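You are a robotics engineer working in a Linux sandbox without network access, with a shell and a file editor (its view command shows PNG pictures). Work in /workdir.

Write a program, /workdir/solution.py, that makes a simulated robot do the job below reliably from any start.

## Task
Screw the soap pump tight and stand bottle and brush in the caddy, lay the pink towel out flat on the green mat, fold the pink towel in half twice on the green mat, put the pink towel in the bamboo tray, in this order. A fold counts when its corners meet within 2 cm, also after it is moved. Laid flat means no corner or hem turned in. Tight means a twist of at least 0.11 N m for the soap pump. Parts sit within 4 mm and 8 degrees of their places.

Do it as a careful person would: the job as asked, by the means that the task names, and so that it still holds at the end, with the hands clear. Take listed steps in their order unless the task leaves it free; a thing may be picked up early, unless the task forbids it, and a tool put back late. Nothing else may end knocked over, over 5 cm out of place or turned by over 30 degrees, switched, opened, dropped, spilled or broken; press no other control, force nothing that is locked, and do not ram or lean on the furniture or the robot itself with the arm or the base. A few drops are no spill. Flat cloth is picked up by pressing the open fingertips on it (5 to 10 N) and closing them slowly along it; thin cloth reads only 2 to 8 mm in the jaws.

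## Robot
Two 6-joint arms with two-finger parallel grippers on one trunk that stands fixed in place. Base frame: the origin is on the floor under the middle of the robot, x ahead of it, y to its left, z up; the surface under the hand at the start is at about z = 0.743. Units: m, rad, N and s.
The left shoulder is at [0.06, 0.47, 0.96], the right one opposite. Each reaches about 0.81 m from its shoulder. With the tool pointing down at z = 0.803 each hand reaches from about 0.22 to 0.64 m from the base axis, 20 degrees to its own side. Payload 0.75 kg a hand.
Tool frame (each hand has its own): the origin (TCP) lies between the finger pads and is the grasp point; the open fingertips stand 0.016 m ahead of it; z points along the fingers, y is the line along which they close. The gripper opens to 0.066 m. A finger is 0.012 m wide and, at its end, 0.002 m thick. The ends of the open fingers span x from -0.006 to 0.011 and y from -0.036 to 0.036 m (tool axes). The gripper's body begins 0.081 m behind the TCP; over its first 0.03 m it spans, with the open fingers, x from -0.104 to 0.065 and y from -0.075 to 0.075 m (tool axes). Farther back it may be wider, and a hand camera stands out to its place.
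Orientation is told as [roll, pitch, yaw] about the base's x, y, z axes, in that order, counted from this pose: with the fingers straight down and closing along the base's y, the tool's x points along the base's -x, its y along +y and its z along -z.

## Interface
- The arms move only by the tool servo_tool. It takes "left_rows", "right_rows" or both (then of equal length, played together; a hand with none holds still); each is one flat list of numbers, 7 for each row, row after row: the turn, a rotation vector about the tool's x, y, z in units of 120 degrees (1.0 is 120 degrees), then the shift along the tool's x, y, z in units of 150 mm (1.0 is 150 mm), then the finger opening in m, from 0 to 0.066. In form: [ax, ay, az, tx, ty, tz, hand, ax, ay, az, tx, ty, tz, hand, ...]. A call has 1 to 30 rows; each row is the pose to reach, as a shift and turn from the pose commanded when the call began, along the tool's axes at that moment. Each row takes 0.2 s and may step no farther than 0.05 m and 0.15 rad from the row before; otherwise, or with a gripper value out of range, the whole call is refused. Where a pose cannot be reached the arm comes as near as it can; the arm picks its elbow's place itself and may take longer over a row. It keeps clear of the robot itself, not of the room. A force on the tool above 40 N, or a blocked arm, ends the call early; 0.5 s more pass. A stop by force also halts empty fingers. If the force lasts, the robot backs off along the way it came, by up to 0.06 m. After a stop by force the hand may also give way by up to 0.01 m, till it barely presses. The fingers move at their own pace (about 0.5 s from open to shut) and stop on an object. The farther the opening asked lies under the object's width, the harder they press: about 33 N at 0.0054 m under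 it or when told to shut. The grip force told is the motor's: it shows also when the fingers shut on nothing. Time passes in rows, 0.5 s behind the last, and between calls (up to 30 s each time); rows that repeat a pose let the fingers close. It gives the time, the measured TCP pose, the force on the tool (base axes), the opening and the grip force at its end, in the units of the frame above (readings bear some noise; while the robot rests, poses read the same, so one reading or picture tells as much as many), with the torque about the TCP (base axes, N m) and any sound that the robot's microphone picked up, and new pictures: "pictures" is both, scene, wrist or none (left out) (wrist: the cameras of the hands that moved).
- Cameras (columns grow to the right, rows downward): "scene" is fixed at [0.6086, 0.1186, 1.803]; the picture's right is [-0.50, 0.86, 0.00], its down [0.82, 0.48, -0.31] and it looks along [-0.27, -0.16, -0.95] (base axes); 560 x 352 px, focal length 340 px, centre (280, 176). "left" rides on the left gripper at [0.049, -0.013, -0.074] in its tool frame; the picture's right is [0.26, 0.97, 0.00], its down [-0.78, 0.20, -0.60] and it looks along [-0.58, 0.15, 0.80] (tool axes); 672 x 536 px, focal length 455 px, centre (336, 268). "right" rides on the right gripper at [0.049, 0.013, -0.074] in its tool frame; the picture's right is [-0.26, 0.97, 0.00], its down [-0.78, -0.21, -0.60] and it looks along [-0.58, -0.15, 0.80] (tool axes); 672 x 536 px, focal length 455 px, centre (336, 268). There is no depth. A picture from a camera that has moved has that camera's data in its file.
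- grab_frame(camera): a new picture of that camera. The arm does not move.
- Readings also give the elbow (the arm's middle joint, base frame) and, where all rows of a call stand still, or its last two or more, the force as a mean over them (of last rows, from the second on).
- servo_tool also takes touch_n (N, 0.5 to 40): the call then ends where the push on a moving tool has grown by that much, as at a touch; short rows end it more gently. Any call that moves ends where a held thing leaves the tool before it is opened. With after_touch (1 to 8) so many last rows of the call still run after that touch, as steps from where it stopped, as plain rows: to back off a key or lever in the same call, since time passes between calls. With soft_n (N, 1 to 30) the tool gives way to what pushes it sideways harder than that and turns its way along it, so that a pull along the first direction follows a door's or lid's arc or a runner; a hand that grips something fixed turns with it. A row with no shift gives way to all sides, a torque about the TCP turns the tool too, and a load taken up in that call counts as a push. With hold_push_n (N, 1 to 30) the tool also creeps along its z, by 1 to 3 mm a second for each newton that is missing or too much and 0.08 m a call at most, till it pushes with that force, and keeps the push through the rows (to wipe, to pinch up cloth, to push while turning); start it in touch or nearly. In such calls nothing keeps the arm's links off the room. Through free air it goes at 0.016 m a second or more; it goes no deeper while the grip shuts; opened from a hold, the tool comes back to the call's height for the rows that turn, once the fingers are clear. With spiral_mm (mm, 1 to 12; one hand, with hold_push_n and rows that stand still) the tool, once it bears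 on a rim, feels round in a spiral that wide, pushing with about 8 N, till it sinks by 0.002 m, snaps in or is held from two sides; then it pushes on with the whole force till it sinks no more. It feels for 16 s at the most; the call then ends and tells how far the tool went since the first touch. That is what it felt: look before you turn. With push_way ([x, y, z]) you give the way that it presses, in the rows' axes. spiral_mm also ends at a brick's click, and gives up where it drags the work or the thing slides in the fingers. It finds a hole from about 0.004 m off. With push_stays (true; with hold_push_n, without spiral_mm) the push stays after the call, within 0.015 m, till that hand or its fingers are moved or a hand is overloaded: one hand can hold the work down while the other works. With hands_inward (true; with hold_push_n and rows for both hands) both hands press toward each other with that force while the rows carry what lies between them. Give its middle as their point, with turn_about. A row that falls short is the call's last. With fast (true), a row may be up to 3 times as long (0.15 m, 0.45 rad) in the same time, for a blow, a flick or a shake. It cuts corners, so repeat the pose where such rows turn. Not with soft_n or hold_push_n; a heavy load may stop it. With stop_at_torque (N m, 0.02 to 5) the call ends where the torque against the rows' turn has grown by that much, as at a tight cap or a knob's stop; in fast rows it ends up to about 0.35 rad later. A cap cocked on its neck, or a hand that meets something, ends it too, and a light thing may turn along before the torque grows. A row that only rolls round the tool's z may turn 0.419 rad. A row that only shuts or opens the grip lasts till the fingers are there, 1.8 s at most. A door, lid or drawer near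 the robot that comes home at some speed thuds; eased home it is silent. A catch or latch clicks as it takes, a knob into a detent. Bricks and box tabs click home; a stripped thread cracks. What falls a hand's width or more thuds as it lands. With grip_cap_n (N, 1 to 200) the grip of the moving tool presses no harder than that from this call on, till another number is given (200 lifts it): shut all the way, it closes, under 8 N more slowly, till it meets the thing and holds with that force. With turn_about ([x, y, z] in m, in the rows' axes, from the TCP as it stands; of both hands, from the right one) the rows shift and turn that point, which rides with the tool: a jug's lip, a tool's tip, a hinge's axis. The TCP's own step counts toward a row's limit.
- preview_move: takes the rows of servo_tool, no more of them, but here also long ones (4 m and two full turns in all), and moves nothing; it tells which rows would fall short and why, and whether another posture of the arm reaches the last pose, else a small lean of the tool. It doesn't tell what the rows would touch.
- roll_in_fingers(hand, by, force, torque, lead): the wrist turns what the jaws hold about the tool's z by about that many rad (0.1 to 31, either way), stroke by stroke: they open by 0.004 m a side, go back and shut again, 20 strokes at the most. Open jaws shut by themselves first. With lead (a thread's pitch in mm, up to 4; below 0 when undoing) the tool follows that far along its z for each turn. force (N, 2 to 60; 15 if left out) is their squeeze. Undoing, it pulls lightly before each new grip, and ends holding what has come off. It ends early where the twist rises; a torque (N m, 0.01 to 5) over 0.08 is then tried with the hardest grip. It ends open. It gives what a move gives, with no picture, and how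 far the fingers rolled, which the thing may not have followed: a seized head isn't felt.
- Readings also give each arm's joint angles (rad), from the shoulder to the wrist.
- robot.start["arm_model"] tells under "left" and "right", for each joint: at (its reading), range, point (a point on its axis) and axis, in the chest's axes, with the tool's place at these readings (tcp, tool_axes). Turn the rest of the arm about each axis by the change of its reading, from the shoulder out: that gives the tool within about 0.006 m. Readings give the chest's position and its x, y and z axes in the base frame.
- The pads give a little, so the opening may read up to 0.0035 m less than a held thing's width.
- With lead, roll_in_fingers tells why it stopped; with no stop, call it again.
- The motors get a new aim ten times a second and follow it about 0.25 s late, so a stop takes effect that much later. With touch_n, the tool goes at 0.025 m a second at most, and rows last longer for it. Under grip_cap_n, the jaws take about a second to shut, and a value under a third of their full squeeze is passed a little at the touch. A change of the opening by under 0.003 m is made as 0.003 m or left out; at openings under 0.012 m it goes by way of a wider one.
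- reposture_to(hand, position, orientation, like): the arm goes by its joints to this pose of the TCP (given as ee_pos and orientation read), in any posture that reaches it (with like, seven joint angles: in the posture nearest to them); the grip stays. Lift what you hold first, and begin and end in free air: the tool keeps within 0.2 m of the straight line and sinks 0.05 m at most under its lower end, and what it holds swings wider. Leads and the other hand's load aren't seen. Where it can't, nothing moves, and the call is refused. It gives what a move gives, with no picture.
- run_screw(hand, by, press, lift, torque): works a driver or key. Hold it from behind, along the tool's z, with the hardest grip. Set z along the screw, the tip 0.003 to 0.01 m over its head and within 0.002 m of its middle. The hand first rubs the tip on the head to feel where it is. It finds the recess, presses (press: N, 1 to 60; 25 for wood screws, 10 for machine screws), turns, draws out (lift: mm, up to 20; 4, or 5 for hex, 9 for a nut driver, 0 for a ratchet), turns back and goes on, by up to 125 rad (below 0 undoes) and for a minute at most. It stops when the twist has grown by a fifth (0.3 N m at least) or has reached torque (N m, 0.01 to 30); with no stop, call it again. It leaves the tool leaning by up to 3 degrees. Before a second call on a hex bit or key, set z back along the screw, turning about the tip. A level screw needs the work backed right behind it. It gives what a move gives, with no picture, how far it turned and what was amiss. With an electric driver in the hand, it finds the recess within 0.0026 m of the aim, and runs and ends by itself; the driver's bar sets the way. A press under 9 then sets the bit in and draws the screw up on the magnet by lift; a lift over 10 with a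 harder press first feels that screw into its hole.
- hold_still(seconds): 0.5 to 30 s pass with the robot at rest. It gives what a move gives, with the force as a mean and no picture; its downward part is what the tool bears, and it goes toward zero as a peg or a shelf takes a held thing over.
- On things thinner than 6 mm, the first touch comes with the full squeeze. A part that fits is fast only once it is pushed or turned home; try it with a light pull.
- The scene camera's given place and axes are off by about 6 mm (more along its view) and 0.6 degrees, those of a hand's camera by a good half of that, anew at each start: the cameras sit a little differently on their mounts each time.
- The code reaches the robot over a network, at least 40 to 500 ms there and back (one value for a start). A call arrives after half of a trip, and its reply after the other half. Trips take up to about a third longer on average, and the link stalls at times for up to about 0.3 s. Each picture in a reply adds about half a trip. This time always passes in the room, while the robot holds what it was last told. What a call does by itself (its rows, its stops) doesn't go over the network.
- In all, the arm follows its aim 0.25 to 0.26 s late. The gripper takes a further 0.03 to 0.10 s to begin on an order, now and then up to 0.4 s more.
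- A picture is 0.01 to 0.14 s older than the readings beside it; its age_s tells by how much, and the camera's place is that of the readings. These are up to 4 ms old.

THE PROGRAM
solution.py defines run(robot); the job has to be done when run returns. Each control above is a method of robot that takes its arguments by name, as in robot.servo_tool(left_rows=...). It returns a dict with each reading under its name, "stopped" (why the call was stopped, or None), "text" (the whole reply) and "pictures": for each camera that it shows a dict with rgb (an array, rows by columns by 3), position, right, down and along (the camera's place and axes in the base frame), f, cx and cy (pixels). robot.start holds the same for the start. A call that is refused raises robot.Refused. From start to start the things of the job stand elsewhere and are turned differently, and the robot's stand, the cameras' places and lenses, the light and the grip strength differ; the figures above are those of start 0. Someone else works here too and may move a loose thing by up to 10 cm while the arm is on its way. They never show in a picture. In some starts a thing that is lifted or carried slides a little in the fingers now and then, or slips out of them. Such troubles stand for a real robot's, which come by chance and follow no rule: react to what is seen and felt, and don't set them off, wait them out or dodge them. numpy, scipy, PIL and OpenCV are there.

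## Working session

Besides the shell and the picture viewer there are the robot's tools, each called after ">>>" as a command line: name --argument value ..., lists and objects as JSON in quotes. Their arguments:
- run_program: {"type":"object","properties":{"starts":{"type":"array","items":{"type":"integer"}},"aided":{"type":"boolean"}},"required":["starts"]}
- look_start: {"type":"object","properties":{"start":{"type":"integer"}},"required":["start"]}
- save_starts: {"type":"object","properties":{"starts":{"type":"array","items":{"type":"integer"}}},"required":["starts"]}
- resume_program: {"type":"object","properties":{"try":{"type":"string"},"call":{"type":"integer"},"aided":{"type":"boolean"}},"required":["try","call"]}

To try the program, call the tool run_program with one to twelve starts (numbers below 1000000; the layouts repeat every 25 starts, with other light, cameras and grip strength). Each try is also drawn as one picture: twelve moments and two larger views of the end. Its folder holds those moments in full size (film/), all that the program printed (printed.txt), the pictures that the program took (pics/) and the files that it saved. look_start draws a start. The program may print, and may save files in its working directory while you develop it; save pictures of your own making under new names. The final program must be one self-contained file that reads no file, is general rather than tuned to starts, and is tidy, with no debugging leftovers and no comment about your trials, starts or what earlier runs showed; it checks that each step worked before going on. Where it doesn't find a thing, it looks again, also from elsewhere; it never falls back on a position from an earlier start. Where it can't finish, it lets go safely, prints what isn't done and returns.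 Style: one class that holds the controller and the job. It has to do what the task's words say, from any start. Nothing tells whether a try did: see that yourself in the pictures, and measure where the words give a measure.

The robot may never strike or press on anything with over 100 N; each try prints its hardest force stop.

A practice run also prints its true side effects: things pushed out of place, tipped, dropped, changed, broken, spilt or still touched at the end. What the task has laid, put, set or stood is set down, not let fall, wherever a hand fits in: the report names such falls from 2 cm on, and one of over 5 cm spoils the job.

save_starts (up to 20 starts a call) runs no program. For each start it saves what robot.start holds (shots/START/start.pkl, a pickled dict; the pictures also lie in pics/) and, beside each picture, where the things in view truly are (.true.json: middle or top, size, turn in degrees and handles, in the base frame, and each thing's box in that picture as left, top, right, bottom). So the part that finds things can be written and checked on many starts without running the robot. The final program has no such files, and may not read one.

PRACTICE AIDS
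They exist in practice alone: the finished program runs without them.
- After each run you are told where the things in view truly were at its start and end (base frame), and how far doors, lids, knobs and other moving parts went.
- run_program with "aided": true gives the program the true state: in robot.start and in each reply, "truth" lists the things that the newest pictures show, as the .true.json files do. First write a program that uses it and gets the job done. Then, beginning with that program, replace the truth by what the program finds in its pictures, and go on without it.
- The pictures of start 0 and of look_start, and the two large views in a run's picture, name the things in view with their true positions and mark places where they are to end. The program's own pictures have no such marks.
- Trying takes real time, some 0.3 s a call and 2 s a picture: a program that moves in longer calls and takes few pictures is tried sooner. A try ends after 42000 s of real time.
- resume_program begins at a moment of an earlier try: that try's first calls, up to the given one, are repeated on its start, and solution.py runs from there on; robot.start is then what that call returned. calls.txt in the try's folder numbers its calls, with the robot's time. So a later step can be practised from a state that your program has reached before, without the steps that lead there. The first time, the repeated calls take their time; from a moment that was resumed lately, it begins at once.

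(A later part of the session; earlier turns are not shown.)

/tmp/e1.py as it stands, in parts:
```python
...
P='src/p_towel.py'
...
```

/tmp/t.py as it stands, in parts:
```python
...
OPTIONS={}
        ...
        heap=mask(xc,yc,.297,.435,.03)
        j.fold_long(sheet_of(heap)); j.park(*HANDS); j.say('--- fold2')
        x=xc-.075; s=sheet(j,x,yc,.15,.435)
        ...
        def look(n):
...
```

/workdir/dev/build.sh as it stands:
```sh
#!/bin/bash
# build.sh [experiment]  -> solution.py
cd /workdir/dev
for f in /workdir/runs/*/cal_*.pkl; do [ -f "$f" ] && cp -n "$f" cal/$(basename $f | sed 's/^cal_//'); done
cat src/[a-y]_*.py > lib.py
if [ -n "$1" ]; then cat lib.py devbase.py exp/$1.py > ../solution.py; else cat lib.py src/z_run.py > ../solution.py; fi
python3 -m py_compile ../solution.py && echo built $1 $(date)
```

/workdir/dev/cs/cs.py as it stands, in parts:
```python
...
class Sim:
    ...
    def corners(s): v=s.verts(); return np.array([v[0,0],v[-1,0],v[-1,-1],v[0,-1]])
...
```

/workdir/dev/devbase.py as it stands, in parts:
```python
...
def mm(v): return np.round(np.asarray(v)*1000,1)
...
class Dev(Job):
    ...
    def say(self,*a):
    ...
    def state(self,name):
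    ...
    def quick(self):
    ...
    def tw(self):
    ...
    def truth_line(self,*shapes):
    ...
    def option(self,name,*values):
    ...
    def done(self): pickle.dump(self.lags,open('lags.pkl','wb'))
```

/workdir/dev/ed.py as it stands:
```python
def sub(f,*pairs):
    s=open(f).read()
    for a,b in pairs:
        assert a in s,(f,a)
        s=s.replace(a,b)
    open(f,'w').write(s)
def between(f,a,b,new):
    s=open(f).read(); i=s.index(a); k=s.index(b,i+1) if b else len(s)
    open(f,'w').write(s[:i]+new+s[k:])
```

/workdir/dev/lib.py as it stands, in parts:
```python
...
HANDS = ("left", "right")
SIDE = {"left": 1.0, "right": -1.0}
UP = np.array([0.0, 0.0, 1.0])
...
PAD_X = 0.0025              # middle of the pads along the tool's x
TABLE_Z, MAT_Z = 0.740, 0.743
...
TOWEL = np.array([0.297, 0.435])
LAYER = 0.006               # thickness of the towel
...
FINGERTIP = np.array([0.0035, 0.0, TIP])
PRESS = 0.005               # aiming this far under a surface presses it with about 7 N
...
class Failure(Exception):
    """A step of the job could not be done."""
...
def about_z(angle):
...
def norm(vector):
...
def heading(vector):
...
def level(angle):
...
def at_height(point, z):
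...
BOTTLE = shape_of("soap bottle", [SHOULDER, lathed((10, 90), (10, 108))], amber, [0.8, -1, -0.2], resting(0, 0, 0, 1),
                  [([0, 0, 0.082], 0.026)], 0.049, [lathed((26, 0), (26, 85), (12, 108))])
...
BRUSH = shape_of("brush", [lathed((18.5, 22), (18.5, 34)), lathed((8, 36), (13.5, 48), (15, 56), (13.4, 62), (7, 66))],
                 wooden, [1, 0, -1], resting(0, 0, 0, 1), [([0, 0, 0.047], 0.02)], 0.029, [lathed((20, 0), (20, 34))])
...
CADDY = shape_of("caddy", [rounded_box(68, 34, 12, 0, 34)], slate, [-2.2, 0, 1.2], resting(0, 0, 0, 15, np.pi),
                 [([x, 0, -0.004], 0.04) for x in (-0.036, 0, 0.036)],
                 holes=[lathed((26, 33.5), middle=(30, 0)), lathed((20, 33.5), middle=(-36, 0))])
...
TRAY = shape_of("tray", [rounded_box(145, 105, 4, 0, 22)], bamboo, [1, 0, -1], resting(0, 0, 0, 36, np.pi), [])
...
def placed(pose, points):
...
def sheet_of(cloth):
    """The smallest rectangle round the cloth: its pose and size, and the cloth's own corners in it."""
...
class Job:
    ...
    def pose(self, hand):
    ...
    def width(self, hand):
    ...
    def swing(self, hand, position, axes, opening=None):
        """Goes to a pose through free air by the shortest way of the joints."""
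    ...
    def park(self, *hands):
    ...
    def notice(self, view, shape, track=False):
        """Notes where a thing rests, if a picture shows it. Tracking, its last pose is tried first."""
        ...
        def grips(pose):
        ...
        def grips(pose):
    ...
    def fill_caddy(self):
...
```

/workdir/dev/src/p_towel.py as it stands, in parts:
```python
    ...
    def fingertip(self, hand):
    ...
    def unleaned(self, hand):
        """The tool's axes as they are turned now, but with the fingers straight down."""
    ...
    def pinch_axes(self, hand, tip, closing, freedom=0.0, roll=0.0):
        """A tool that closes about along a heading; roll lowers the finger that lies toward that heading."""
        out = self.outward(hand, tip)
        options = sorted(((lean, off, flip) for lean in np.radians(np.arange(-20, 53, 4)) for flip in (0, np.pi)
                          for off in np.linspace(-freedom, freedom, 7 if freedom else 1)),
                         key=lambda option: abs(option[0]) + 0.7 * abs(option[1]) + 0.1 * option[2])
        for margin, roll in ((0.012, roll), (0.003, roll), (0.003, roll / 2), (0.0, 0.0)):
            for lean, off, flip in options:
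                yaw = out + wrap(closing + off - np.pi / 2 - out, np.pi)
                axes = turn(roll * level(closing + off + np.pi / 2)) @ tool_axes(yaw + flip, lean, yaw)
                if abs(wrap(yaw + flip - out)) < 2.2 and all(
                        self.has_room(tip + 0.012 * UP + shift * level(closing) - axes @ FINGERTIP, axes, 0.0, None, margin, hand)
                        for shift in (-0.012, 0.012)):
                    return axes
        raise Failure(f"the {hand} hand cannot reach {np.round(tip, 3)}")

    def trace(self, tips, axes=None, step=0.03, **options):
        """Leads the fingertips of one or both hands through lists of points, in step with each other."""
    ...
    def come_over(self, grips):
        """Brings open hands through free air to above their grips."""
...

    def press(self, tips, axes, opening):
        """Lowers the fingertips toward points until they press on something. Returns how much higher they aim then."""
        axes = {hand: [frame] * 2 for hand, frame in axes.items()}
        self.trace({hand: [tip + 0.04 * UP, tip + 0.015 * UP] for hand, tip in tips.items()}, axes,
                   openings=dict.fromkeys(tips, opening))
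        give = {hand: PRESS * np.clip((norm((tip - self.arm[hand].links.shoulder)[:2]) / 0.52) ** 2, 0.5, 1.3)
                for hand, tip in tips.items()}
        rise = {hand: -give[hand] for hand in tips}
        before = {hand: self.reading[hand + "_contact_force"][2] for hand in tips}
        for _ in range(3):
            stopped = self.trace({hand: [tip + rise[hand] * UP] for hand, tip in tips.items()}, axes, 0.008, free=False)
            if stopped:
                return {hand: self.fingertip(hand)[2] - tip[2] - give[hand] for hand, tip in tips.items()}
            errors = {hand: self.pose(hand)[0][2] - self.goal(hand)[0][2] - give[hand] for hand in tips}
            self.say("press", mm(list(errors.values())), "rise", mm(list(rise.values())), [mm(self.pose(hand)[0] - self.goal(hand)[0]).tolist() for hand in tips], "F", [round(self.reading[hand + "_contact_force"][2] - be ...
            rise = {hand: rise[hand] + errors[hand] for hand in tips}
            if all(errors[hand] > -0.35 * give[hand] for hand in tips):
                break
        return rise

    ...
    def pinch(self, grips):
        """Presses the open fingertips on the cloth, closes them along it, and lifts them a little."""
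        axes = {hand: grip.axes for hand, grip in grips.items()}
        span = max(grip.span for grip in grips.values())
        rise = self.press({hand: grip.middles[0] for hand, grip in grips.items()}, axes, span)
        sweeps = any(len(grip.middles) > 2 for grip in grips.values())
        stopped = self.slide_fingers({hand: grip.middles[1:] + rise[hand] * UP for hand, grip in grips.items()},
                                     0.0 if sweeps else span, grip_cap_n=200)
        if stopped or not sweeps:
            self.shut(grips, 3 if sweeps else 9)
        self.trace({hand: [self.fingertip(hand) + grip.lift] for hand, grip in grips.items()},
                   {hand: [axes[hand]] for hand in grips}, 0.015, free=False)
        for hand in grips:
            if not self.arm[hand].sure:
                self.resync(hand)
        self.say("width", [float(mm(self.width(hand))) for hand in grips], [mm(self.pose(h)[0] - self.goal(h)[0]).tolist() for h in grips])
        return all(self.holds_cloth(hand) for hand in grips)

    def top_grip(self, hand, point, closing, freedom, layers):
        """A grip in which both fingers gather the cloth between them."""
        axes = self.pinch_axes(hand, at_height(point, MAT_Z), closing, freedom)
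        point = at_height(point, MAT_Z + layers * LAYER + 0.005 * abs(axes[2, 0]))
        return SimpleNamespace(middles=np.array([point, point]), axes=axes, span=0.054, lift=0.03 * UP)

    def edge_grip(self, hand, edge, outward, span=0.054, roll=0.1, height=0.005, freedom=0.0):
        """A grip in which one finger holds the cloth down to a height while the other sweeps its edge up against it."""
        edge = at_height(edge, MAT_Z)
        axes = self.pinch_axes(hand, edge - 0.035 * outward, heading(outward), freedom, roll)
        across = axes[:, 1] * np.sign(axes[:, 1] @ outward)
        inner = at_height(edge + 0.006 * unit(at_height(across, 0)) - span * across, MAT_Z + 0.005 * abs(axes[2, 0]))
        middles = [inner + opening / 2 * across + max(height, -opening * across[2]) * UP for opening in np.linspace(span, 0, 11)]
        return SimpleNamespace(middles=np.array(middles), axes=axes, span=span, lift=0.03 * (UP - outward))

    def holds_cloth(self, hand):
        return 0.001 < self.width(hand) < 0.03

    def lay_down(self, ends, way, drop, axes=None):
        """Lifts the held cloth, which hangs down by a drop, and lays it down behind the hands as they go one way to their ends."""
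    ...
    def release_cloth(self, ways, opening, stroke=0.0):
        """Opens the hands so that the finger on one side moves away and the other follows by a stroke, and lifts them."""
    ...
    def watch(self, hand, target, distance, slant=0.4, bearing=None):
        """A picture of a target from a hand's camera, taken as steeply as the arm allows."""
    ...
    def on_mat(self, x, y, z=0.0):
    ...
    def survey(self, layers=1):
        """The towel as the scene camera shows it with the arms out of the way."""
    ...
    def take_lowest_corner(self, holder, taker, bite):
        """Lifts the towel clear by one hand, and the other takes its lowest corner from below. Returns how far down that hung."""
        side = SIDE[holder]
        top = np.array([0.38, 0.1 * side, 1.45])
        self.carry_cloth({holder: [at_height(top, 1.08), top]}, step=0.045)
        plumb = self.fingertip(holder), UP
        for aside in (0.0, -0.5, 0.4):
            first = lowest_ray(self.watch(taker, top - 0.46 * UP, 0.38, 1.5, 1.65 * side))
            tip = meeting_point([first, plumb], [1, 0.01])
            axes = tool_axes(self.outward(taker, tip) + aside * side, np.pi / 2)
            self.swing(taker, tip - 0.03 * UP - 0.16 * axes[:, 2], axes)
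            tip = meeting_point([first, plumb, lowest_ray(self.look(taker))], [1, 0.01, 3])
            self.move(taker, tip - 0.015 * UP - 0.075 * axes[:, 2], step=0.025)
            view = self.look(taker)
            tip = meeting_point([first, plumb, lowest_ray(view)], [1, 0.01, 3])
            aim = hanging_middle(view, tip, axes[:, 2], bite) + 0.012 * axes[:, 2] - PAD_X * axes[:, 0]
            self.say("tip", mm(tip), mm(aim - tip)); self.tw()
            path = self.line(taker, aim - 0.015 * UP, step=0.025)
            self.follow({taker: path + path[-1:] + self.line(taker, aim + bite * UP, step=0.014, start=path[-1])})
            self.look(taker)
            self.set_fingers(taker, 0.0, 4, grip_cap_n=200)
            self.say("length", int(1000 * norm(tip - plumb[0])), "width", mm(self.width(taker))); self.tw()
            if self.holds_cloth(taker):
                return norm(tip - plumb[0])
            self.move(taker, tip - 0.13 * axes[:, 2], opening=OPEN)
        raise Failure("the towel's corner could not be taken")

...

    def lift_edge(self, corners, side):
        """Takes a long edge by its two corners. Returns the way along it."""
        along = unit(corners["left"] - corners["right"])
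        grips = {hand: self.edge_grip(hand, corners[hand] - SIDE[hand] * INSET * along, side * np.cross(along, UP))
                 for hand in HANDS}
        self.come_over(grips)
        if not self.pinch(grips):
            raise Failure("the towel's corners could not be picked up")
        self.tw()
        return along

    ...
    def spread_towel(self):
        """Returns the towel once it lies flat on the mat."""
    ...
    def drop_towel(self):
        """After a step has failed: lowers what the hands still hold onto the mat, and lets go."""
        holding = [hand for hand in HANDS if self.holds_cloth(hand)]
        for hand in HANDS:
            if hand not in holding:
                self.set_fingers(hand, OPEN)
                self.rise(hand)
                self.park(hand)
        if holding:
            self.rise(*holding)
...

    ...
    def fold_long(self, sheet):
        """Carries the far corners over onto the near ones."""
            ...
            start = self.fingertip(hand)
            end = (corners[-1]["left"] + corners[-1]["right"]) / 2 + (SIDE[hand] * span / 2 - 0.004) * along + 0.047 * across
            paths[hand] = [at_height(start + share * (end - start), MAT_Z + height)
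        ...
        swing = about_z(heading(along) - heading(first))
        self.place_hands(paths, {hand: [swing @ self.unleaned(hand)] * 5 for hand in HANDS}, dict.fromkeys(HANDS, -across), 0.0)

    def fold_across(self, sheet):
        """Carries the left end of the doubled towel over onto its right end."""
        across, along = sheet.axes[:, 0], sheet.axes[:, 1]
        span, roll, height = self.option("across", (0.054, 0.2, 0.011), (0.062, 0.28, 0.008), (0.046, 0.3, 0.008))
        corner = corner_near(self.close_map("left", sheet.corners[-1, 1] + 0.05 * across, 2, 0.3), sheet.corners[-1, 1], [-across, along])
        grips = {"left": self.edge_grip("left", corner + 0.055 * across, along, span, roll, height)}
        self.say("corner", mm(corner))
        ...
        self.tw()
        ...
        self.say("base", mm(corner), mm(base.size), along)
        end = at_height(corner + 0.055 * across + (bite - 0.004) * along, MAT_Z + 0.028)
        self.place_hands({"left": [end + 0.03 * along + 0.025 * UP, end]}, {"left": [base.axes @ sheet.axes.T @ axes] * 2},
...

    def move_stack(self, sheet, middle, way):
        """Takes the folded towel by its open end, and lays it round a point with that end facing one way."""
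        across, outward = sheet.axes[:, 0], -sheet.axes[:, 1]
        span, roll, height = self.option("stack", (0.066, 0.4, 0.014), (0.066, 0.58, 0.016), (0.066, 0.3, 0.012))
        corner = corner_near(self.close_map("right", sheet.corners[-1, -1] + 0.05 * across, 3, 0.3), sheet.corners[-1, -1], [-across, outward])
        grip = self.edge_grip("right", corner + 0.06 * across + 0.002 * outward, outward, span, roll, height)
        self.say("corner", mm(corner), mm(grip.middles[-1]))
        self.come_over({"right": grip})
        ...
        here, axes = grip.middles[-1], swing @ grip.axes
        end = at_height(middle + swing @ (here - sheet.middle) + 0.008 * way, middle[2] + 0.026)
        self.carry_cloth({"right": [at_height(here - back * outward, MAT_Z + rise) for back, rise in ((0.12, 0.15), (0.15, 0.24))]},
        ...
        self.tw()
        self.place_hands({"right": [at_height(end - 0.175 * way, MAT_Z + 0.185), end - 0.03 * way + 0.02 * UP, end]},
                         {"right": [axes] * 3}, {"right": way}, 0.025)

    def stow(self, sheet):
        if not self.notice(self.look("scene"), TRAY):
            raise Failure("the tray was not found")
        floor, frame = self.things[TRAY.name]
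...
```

```bash
cd /workdir/dev; python3 - <<'E'
from ed import *
f='src/p_towel.py'
sub(f,('for margin, roll in ((0.012, roll), (0.003, roll), (0.003, roll / 2), (0.0, 0.0)):','for margin, roll in ((0.025, roll), (0.012, roll), (0.003, roll), (0.003, roll / 2), (0.0, 0.0)):'),
('return 0.001 < self.width(hand) < 0.03','return 0.0001 < self.width(hand) < 0.03'),
('+ 0.012 * axes[:, 2] - PAD_X','+ 0.004 * axes[:, 2] - PAD_X'),
('holding = [hand for hand in HANDS if self.holds_cloth(hand)]','holding = [hand for hand in HANDS if self.arm[hand].opening == 0]'),
('def press(self, tips, axes, opening):','def press(self, tips, axes, opening, firm):'),
('give = {hand: PRESS * np.clip','give = {hand: firm * PRESS * np.clip'),
('for hand, grip in grips.items()}, axes, span)','for hand, grip in grips.items()}, axes, span,\n                          max(grip.firm for grip in grips.values()))'),
('span=0.054, lift=0.03 * UP)','span=0.054, lift=0.03 * UP, firm=1.0)'),
('height=0.005, freedom=0.0):','height=0.005, freedom=0.0, firm=1.0):'),
('lift=0.03 * (UP - outward))','lift=0.03 * (UP - outward), firm=firm)'),
('def lift_edge(self, corners, side):','def lift_edge(self, corners, side, **how):'),
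('side * np.cross(along, UP))\n','side * np.cross(along, UP), **how)\n'),
('''        if not self.pinch(grips):
            raise Failure("the towel's corners could not be picked up")''','''        if not self.pinch(grips):
            self.trace({hand: [grip.middles[-1] + 0.008 * UP] for hand, grip in grips.items()})
            self.release_cloth(dict.fromkeys(HANDS, side * np.cross(along, UP)), 0.04, 0.03)
            raise Failure("the towel's corners could not be picked up")'''),
('(SIDE[hand] * span / 2 - 0.004) * along + 0.047 * across','(SIDE[hand] * span / 2 - 0.007) * along + 0.045 * across'),
('dict.fromkeys(HANDS, -across), 0.0)','dict.fromkeys(HANDS, -across), 0.04)'),
('span, roll, height = self.option("across", (0.054, 0.2, 0.011), (0.062, 0.28, 0.008), (0.046, 0.3, 0.008))','span, roll, height = 0.054, 0.25, 0.009'),
('along, span, roll, height)}','along, span, roll, height, firm=0.7)}'),
('(bite - 0.004) * along','(bite - 0.001) * along'),
('span, roll, height = self.option("stack", (0.066, 0.4, 0.014), (0.066, 0.58, 0.016), (0.066, 0.3, 0.012))',
 'span, roll, height, firm, over = self.option("stack", (0.066, 0.4, 0.014, 0.5, 0.015), (0.066, 0.4, 0.014, 0.5, 0.0), (0.066, 0.5, 0.016, 0.35, 0.01))'),
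('outward, span, roll, height)\n','outward, span, roll, height, firm=firm)\n'),
('(here - sheet.middle) + 0.008 * way','(here - sheet.middle) - 0.002 * way'),
('''end - 0.03 * way + 0.02 * UP, end]},
                         {"right": [axes] * 3}, {"right": way}, 0.025)''','''end - 0.035 * way + 0.035 * UP,
                                    end + over * way + 0.026 * UP, end]}, {"right": [axes] * 4}, {"right": way}, 0.025)'''),
('''        if not self.notice(self.look("scene"), TRAY):
''','''        if not (self.notice(self.look("scene"), TRAY)
                or self.notice(self.watch("right", self.on_mat(0, -0.39), 0.45, 0.1, 0.0), TRAY)):
'''),
('''    def fold_across(''','''    def slide_top(self, spots, shifts, firm):
        """Presses closed fingertips lightly on the top layer and slides it."""
        axes = {hand: self.pinch_axes(hand, at_height(spot, MAT_Z), np.pi / 2, 0.8) for hand, spot in spots.items()}
        if max(norm(self.fingertip(hand) - spots[hand]) for hand in spots) > 0.08:
            self.come_over({hand: SimpleNamespace(middles=[spots[hand]], axes=axes[hand]) for hand in spots})
        rise = self.press(spots, axes, 0.0, firm)
        self.tw()
        aims = {hand: spots[hand] + rise[hand] * UP for hand in spots}
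        ends = {hand: placed(self.pose(hand), FINGERTIP) + shifts[hand] for hand in spots}
        for _ in range(2):
            missing = {hand: at_height(ends[hand] - placed(self.pose(hand), FINGERTIP), 0) for hand in spots}
            self.say("missing", [mm(m[:2]).tolist() for m in missing.values()])
            self.trace({hand: [aims[hand], aims[hand] + missing[hand]] for hand in spots}, {hand: [axes[hand]] * 2 for hand in spots}, 0.005, free=False)
            aims = {hand: aims[hand] + missing[hand] for hand in spots}
        self.tw()
        self.trace({hand: [placed(self.pose(hand), FINGERTIP) + height * UP for height in (0.0, 0.008, 0.04)] for hand in spots},
                   {hand: [axes[hand]] * 3 for hand in spots}, 0.01)
        self.tw()

    def fold_across('''))
E
cat > exp/tw8.py <<'E'
OPTIONS.update(stack=lambda v,c:v+c,lab=lambda v,c:v+c)
def report(j,name):
    C=np.array(j.truths['pink towel']['own_corners']); D=norm(C[:,None,:2]-C[:,:2])
    if name.startswith(('FOLD1','DRAG')):
        C=C[np.argsort(C[:,1])]; j.say(name,[np.int32(mm(np.diff(P[np.argsort(P[:,2])],axis=0)[0])).tolist() for P in (C[:2],C[2:])])
        return max(norm((C[0]-C[1])[:2]),norm((C[2]-C[3])[:2]))
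    j.say(name,mm(D.max()),np.int32(mm(C[np.argsort(C[:,2])]-C[np.argmin(C[:,2])])).tolist()); return D.max()
def true_corners(j): return np.array(j.truths['pink towel']['own_corners'])
def lab(j,n):
    for k in range(n):
        C=true_corners(j); far=np.argsort(C[:,0])[2:]; far=far[np.argsort(-C[far,1])]
        if norm(C[far[0]]-C[far[1]])<.39 or C[far,2].max()>.758: return
        j.cycle+=1
        span,stroke,z=j.option('lab',(.054,.03,.010),(.054,.045,.013),(.042,.035,.011),(.054,.045,.009)); firm=(1.,.55)[(k+j.variant//4)%2]
        along=j.lift_edge({h:at_height(C[i],MAT_Z) for h,i in zip(HANDS,far)},1,span=span,firm=firm); W=[float(mm(j.width(h))) for h in HANDS]
        gap=norm(j.fingertip('left')-j.fingertip('right')); swing=about_z(np.pi/2-heading(along))
        j.lay_down({h:np.array([.302,j.mat[1]-.01+SIDE[h]*min(gap+.003,.405)/2,MAT_Z+z]) for h in HANDS},level(np.pi),.255,{h:swing@j.unleaned(h) for h in HANDS})
        tips=np.array([placed(j.pose(h),FINGERTIP) for h in HANDS]); A=true_corners(j)
        j.release_cloth(dict.fromkeys(HANDS,level(np.pi)),.035,stroke); j.tw(); B=true_corners(j); rest=[i for i in range(4) if i not in far]
        j.say('LAB',(span,stroke,z,firm),W,'held',np.int32(mm(A[far]-tips)).tolist(),'end',np.int32(mm(B[far]-tips)).tolist(),'z',np.int32(mm(B[far,2]-MAT_Z)).tolist(),'rest',np.int32(mm((B-A)[rest,0])).tolist())
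def drags(j,tops):
    firm=(.25,.5,1.)[j.variant%3]
    for k in range(4):
        C=true_corners(j); T={h:C[i] for h,i in zip(HANDS,tops)}; B={h:min((C[i] for i in range(4) if i not in tops),key=lambda c:norm(c-T[h])) for h in HANDS}
        shifts={h:np.array([(-.012,0,0),(.008,-.006,0)][k]) if k<2 else at_height(B[h]+[0,-.008,0]-T[h],0) for h in HANDS}
        if k==3 and max(map(norm,shifts.values()))<.005: break
        j.slide_top({h:at_height(T[h]+[.034,-SIDE[h]*.025,0],MAT_Z+2*LAYER) for h in HANDS},shifts,firm)
        E=true_corners(j); base=[int(np.argmin(norm(C-B[h]))) for h in HANDS]
        j.say('SLID',firm,'want',[np.int32(mm(s[:2])).tolist() for s in shifts.values()],'top',np.int32(mm((E-C)[tops,:2])).tolist(),'base',np.int32(mm((E-C)[base,:2])).tolist())
def towel(j):
    global lies_flat
    real=lies_flat; t=[0]; labs=5
    lies_flat=lambda s: real(s) or (j.reading['time_s']>t[0]+200 and s.area>.94*TOWEL.prod())
    for attempt in range(9):
        try:
            t[0]=j.reading['time_s']
            sheet=j.spread_towel(); j.say('FLAT',j.truths['pink towel']['lies_open'])
            if labs and j.reading['time_s']<380:
                n,labs=labs,0; lab(j,n); t[0]=-200; sheet=j.spread_towel()
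            j.state('flat%d'%j.cycle)
            C=true_corners(j); far=np.argsort(C[:,0])[2:]; far=list(far[np.argsort(-C[far,1])])
            j.fold_long(sheet); sheet=j.survey(2); e=report(j,'FOLD1'); j.state('fold1_%d'%j.cycle)
            if e<.06:
                for h in HANDS: j.watch(h,sheet.corners[-1,SIDE[h]]+[.03,-.03*SIDE[h],0],.24,.1,0.)
                drags(j,far); sheet=j.survey(2); report(j,'DRAGGED')
                j.watch('right',sheet.corners[-1,-1]+[.03,.03,0],.24,.1,0.); j.park('right')
                j.fold_across(sheet); sheet=j.survey(4); e=report(j,'FOLD2'); j.state('fold2_%d'%j.cycle)
                for k in range(3):
                    if e>.07: break
                    j.move_stack(sheet,np.array([.35,.04,MAT_Z]),level(-np.pi/2)); sheet=j.survey(4); e=report(j,'MOVED'); j.cycle+=1
                else:
                    j.stow(sheet); j.survey(4); report(j,'TRAY')
                    j.watch('right',j.things['tray'][0],.3,.2,0.); return
            j.cycle+=1
        except Failure as e:
            j.say('RETRY',e); j.tw()
            j.drop_towel()
def run(robot):
    j=Dev(robot); j.quick()
    try:
        if j.variant>=100:
            scene=j.look('scene')
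            for s in (BOTTLE,BRUSH,CADDY): j.notice(scene,s)
        else:
            j.fill_caddy(); j.truth_line(BOTTLE,BRUSH,CADDY); j.say('FILLED')
        towel(j)
    except Failure as e: j.say('FAIL',e)
    except TimeUp: j.say('TIMEUP')
    j.done()
E
./build.sh tw8
python3 - <<'E'
s=open('/tmp/t.py').read()
s=s.replace('tw7','tw8').replace("j.fold_long(sheet_of(heap)); j.park(*HANDS); j.say('--- fold2')","""j.truths={'pink towel':{'own_corners':[[xc+a*.148,yc+b*.215,.746] for a in(-1,1) for b in (-1,1)]}}; j.cycle=0; lab(j,2); j.park(*HANDS); j.say('--- f1')
        j.fold_long(sheet_of(heap)); j.park(*HANDS); j.say('--- drags')
        j.truths={'pink towel':{'own_corners':[[xc-.148+a*.004,yc+b*.215,.75+a*.003] for a in(-1,1) for b in (-1,1)]}}
        for h in HANDS: j.watch(h,np.array([xc-.148+.03,yc+SIDE[h]*.185,MAT_Z]),.24,.1,0.)
        drags(j,[3,2]); j.park(*HANDS); j.say('--- fold2')""")
open('/tmp/t.py','w').write(s)
E
python3 /tmp/t.py 99; python3 /tmp/t.py 0 | sed -n '/--- f1/,/--- fold2/p' | cut -c1-170 | head -60
```

```text
built tw8 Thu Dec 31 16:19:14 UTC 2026
0 386 maxstep [np.float64(0.29), np.float64(0.25)]
1 386 maxstep [np.float64(0.23), np.float64(0.26)]
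2 387 maxstep [np.float64(0.21), np.float64(0.25)]
3 385 maxstep [np.float64(0.25), np.float64(0.25)]
4 386 maxstep [np.float64(0.23), np.float64(0.26)]
5 386 maxstep [np.float64(0.24), np.float64(0.26)]
6 387 maxstep [np.float64(0.29), np.float64(0.25)]
7 385 maxstep [np.float64(0.23), np.float64(0.26)]
8 386 maxstep [np.float64(0.23), np.float64(0.25)]
9 385 maxstep [np.float64(0.23), np.float64(0.26)]
10 387 maxstep [np.float64(0.21), np.float64(0.26)]
11 387 maxstep [np.float64(0.25), np.float64(0.25)]
12 385 maxstep [np.float64(0.23), np.float64(0.25)]
13 385 maxstep [np.float64(0.24), np.float64(0.26)]
14 386 maxstep [np.float64(0.22), np.float64(0.25)]
15 385 maxstep [np.float64(0.23), np.float64(0.25)]
[202.2] --- f1
[205.5] left 13 tip [351.2 193.  999.5] lean 31 q [0.557 0.414 1.249 0.396 1.854 0.54 ] maxstep 0.08
[209.0] right 12 tip [ 364.5 -233.   999.5] lean 31 q [0.469 0.385 1.295 0.36  1.871 0.448] maxstep 0.08
[209.4] corners [[245.3, 192.6], [258.1, -241.5], [541.9, 201.5], [554.7, -232.6]]
[212.5] left 12 tip [521.6 182.9 940. ] lean 4 q [ 0.54   0.779  0.711  0.055  1.684 -0.997] maxstep 0.13
[212.5] right 12 tip [ 533.3 -215.2  940. ] lean 3 q [ 0.482  0.747  0.77   0.044  1.663 -1.116] maxstep 0.13
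[214.4] left 6 tip [521.6 182.9 760.7] lean 6 q [ 0.541  0.975  0.947  0.056  1.305 -1.018] maxstep 0.09
[214.4] right 6 tip [ 533.3 -215.2  760.7] lean 6 q [ 0.482  0.953  0.991  0.046  1.288 -1.133] maxstep 0.08
[215.7] left 3 tip [521.6 182.9 740.2] lean 6 q [ 0.541  1.011  0.948  0.056  1.267 -1.02 ] maxstep 0.01
[215.7] right 3 tip [ 533.3 -215.2  740.4] lean 6 q [ 0.482  0.988  0.993  0.046  1.25  -1.134] maxstep 0.01
[215.7] press [-0.5 -0.3] rise [-5.5 -5.3] [[0.0, 0.0, 5.0], [0.0, 0.0, 5.0]] F [0, 0]
[218.8] left 12 tip [494.8 182.1 742.1] lean 6 q [ 0.567  0.918  1.129  0.061  1.178 -1.   ] maxstep 0.02
[218.8] right 12 tip [ 506.4 -216.   742.3] lean 6 q [ 0.504  0.894  1.178  0.05   1.16  -1.118] maxstep 0.02
[220.1] left 3 tip [464.8 181.2 772.1] lean 6 q [ 0.6    0.78   1.291  0.064  1.152 -0.97 ] maxstep 0.06
[220.1] right 3 tip [ 476.4 -216.9  772.3] lean 6 q [ 0.531  0.752  1.345  0.053  1.132 -1.094] maxstep 0.06
[220.1] width [3.0, 3.0] [[0.0, 0.0, 5.0], [0.0, 0.0, 5.0]]
[223.2] left 12 tip [291.  168.9 761. ] lean 0 q [ 0.922  0.454  1.97   0.     0.717 -0.62 ] maxstep 0.08
[223.2] right 12 tip [ 302.7 -229.2  761. ] lean 0 q [ 0.789  0.373  2.127  0.     0.641 -0.811] maxstep 0.09
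[224.1] left 1 tip [291.  168.9 761. ] lean 0 q [ 0.922  0.454  1.97   0.     0.717 -0.62 ] maxstep 0.00
[224.1] right 1 tip [ 302.7 -229.2  761. ] lean 0 q [ 0.789  0.373  2.127  0.     0.641 -0.811] maxstep 0.00
[224.1] placed [[0.0, 0.0, 5.0], [0.0, 0.0, 5.0]]
[226.2] left 7 tip [234.6 167.3 761. ] lean 0 q [ 1.053  0.39   2.094  0.     0.657 -0.489] maxstep 0.03
[226.2] right 7 tip [ 246.2 -230.8  761. ] lean 0 q [ 0.917  0.294  2.278  0.     0.57  -0.683] maxstep 0.03
[227.7] left 4 tip [234.6 167.3 940. ] lean 0 q [ 1.053  0.035  1.88   0.     1.226 -0.489] maxstep 0.15
[227.7] right 4 tip [ 246.2 -230.8  940. ] lean 0 q [ 0.917 -0.111  2.051  0.     1.201 -0.683] maxstep 0.16
[231.6] left 16 tip [ 269.6  584.4 1061.5] lean 5 q [-0.5  -0.45  1.95  0.    1.55  0.  ] maxstep 0.10
[231.6] right 16 tip [ 269.5 -584.4 1061.5] lean 5 q [-0.5  -0.45  1.95  0.    1.55  0.  ] maxstep 0.09
[231.6] --- drags
[235.1] left 14 tip [251.9 162.6 927.6] lean 31 q [0.747 0.275 1.712 0.448 1.483 0.576] maxstep 0.09
[236.2] left 2 tip [251.9 162.6 880.1] lean 31 q [0.747 0.348 1.778 0.457 1.358 0.515] maxstep 0.06
[239.7] right 12 tip [ 251.9 -202.6  927.6] lean 31 q [0.672 0.198 1.826 0.423 1.479 0.498] maxstep 0.10
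[240.8] right 2 tip [ 251.9 -202.6  880.1] lean 31 q [0.672 0.276 1.892 0.432 1.348 0.438] maxstep 0.07
[242.9] left 5 tip [290. 170. 940.] lean 0 q [0.91  0.121 1.77  0.    1.251 0.91 ] maxstep 0.09
[242.9] right 5 tip [ 290. -210.  940.] lean 0 q [0.839 0.026 1.892 0.    1.224 0.839] maxstep 0.09
[244.8] left 6 tip [290. 170. 770.] lean 0 q [0.91  0.427 1.977 0.    0.737 0.91 ] maxstep 0.09
[244.8] right 6 tip [ 290. -210.  770.] lean 0 q [ 0.839  0.359  2.104 -0.     0.678  0.839] maxstep 0.10
[245.9] left 2 tip [290.  170.  753.7] lean 0 q [0.91  0.468 1.981 0.    0.693 0.91 ] maxstep 0.02
[245.9] right 2 tip [ 290.  -210.   753.7] lean 0 q [ 0.839  0.404  2.108 -0.     0.63   0.839] maxstep 0.02
[245.9] press [3.7 3.8] rise [-1.3 -1.2] [[0.0, 0.0, 5.0], [0.0, 0.0, 5.0]] F [0, 0]
[245.9] missing [[-12.0, 0.0], [-12.0, 0.0]]
[247.4] left 4 tip [278.  170.  757.4] lean 0 q [0.935 0.443 2.011 0.    0.688 0.935] maxstep 0.01
[247.4] right 4 tip [ 278.  -210.   757.5] lean 0 q [ 0.865  0.377  2.139 -0.     0.626  0.865] maxstep 0.01
[247.4] missing [[0.0, 0.0], [0.0, 0.0]]
[248.5] left 2 tip [278.  170.  757.4] lean 0 q [ 0.935  0.443  2.011 -0.     0.688  0.935] maxstep 0.00
[248.5] right 2 tip [ 278.  -210.   757.5] lean 0 q [0.865 0.377 2.139 0.    0.626 0.865] maxstep 0.00
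[250.2] left 5 tip [278.  170.  802.4] lean 0 q [0.935 0.333 1.993 0.    0.816 0.935] maxstep 0.03
[250.2] right 5 tip [ 278.  -210.   802.5] lean 0 q [0.865 0.256 2.12  0.    0.766 0.865] maxstep 0.03
[250.2] SLID 0.5 want [[-12, 0], [-12, 0]] top [[0, 0], [0, 0]] base [[0, 0], [0, 0]]
[251.3] left 2 tip [290. 170. 770.] lean 0 q [0.91  0.427 1.977 0.    0.737 0.91 ] maxstep 0.07
[251.3] right 2 tip [ 290. -210.  770.] lean 0 q [0.839 0.359 2.104 0.    0.678 0.839] maxstep 0.08
[252.4] left 2 tip [290.  170.  753.7] lean 0 q [0.91  0.468 1.981 0.    0.693 0.91 ] maxstep 0.02
[252.4] right 2 tip [ 290.  -210.   753.7] lean 0 q [ 0.839  0.404  2.108 -0.     0.63   0.839] maxstep 0.02
[252.4] press [3.7 3.8] rise [-1.3 -1.2] [[0.0, 0.0, 5.0], [0.0, 0.0, 5.0]] F [0, 0]
[252.4] missing [[8.0, -6.0], [8.0, -6.0]]
[253.7] left 3 tip [298.  164.  757.4] lean 0 q [0.903 0.48  1.939 0.    0.723 0.903] maxstep 0.02
[253.7] right 3 tip [ 298.  -216.   757.5] lean 0 q [ 0.811  0.396  2.103 -0.     0.643  0.811] maxstep 0.01
[253.7] missing [[-0.0, 0.0], [0.0, 0.0]]
[254.8] left 2 tip [298.  164.  757.4] lean 0 q [0.903 0.48  1.939 0.    0.723 0.903] maxstep 0.00
[254.8] right 2 tip [ 298.  -216.   757.5] lean 0 q [0.811 0.396 2.103 0.    0.643 0.811] maxstep 0.00
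[256.5] left 5 tip [298.  164.  802.4] lean 0 q [0.903 0.374 1.921 0.    0.846 0.903] maxstep 0.03/workdir/dev/mock.py:25: RuntimeWarning: invalid value encountered in arccos
  P,R=s.goal(h); s.say(h,len(p)-1,'tip',mm(P+R@FINGERTIP),'lean %.0f'%np.degrees(np.arccos(-R[2,2])),'q',p[-1],'maxstep %.2f'%np.abs(np.diff(p,axis=0)).max())
/workdir/dev/mock.py:25: RuntimeWarning: invalid value encountered in arccos
  P,R=s.goal(h); s.say(h,len(p)-1,'tip',mm(P+R@FINGERTIP),'lean %.0f'%np.degrees(np.arccos(-R[2,2])),'q',p[-1],'maxstep %.2f'%np.abs(np.diff(p,axis=0)).max())
```

```bash
cd /workdir/dev; python3 - <<'E'
from ed import *
sub('exp/tw8.py',("drags(j,far); sheet","drags(j,far); j.rise(*HANDS); sheet"))
E
./build.sh tw8
```

```text
built tw8 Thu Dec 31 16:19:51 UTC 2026
```

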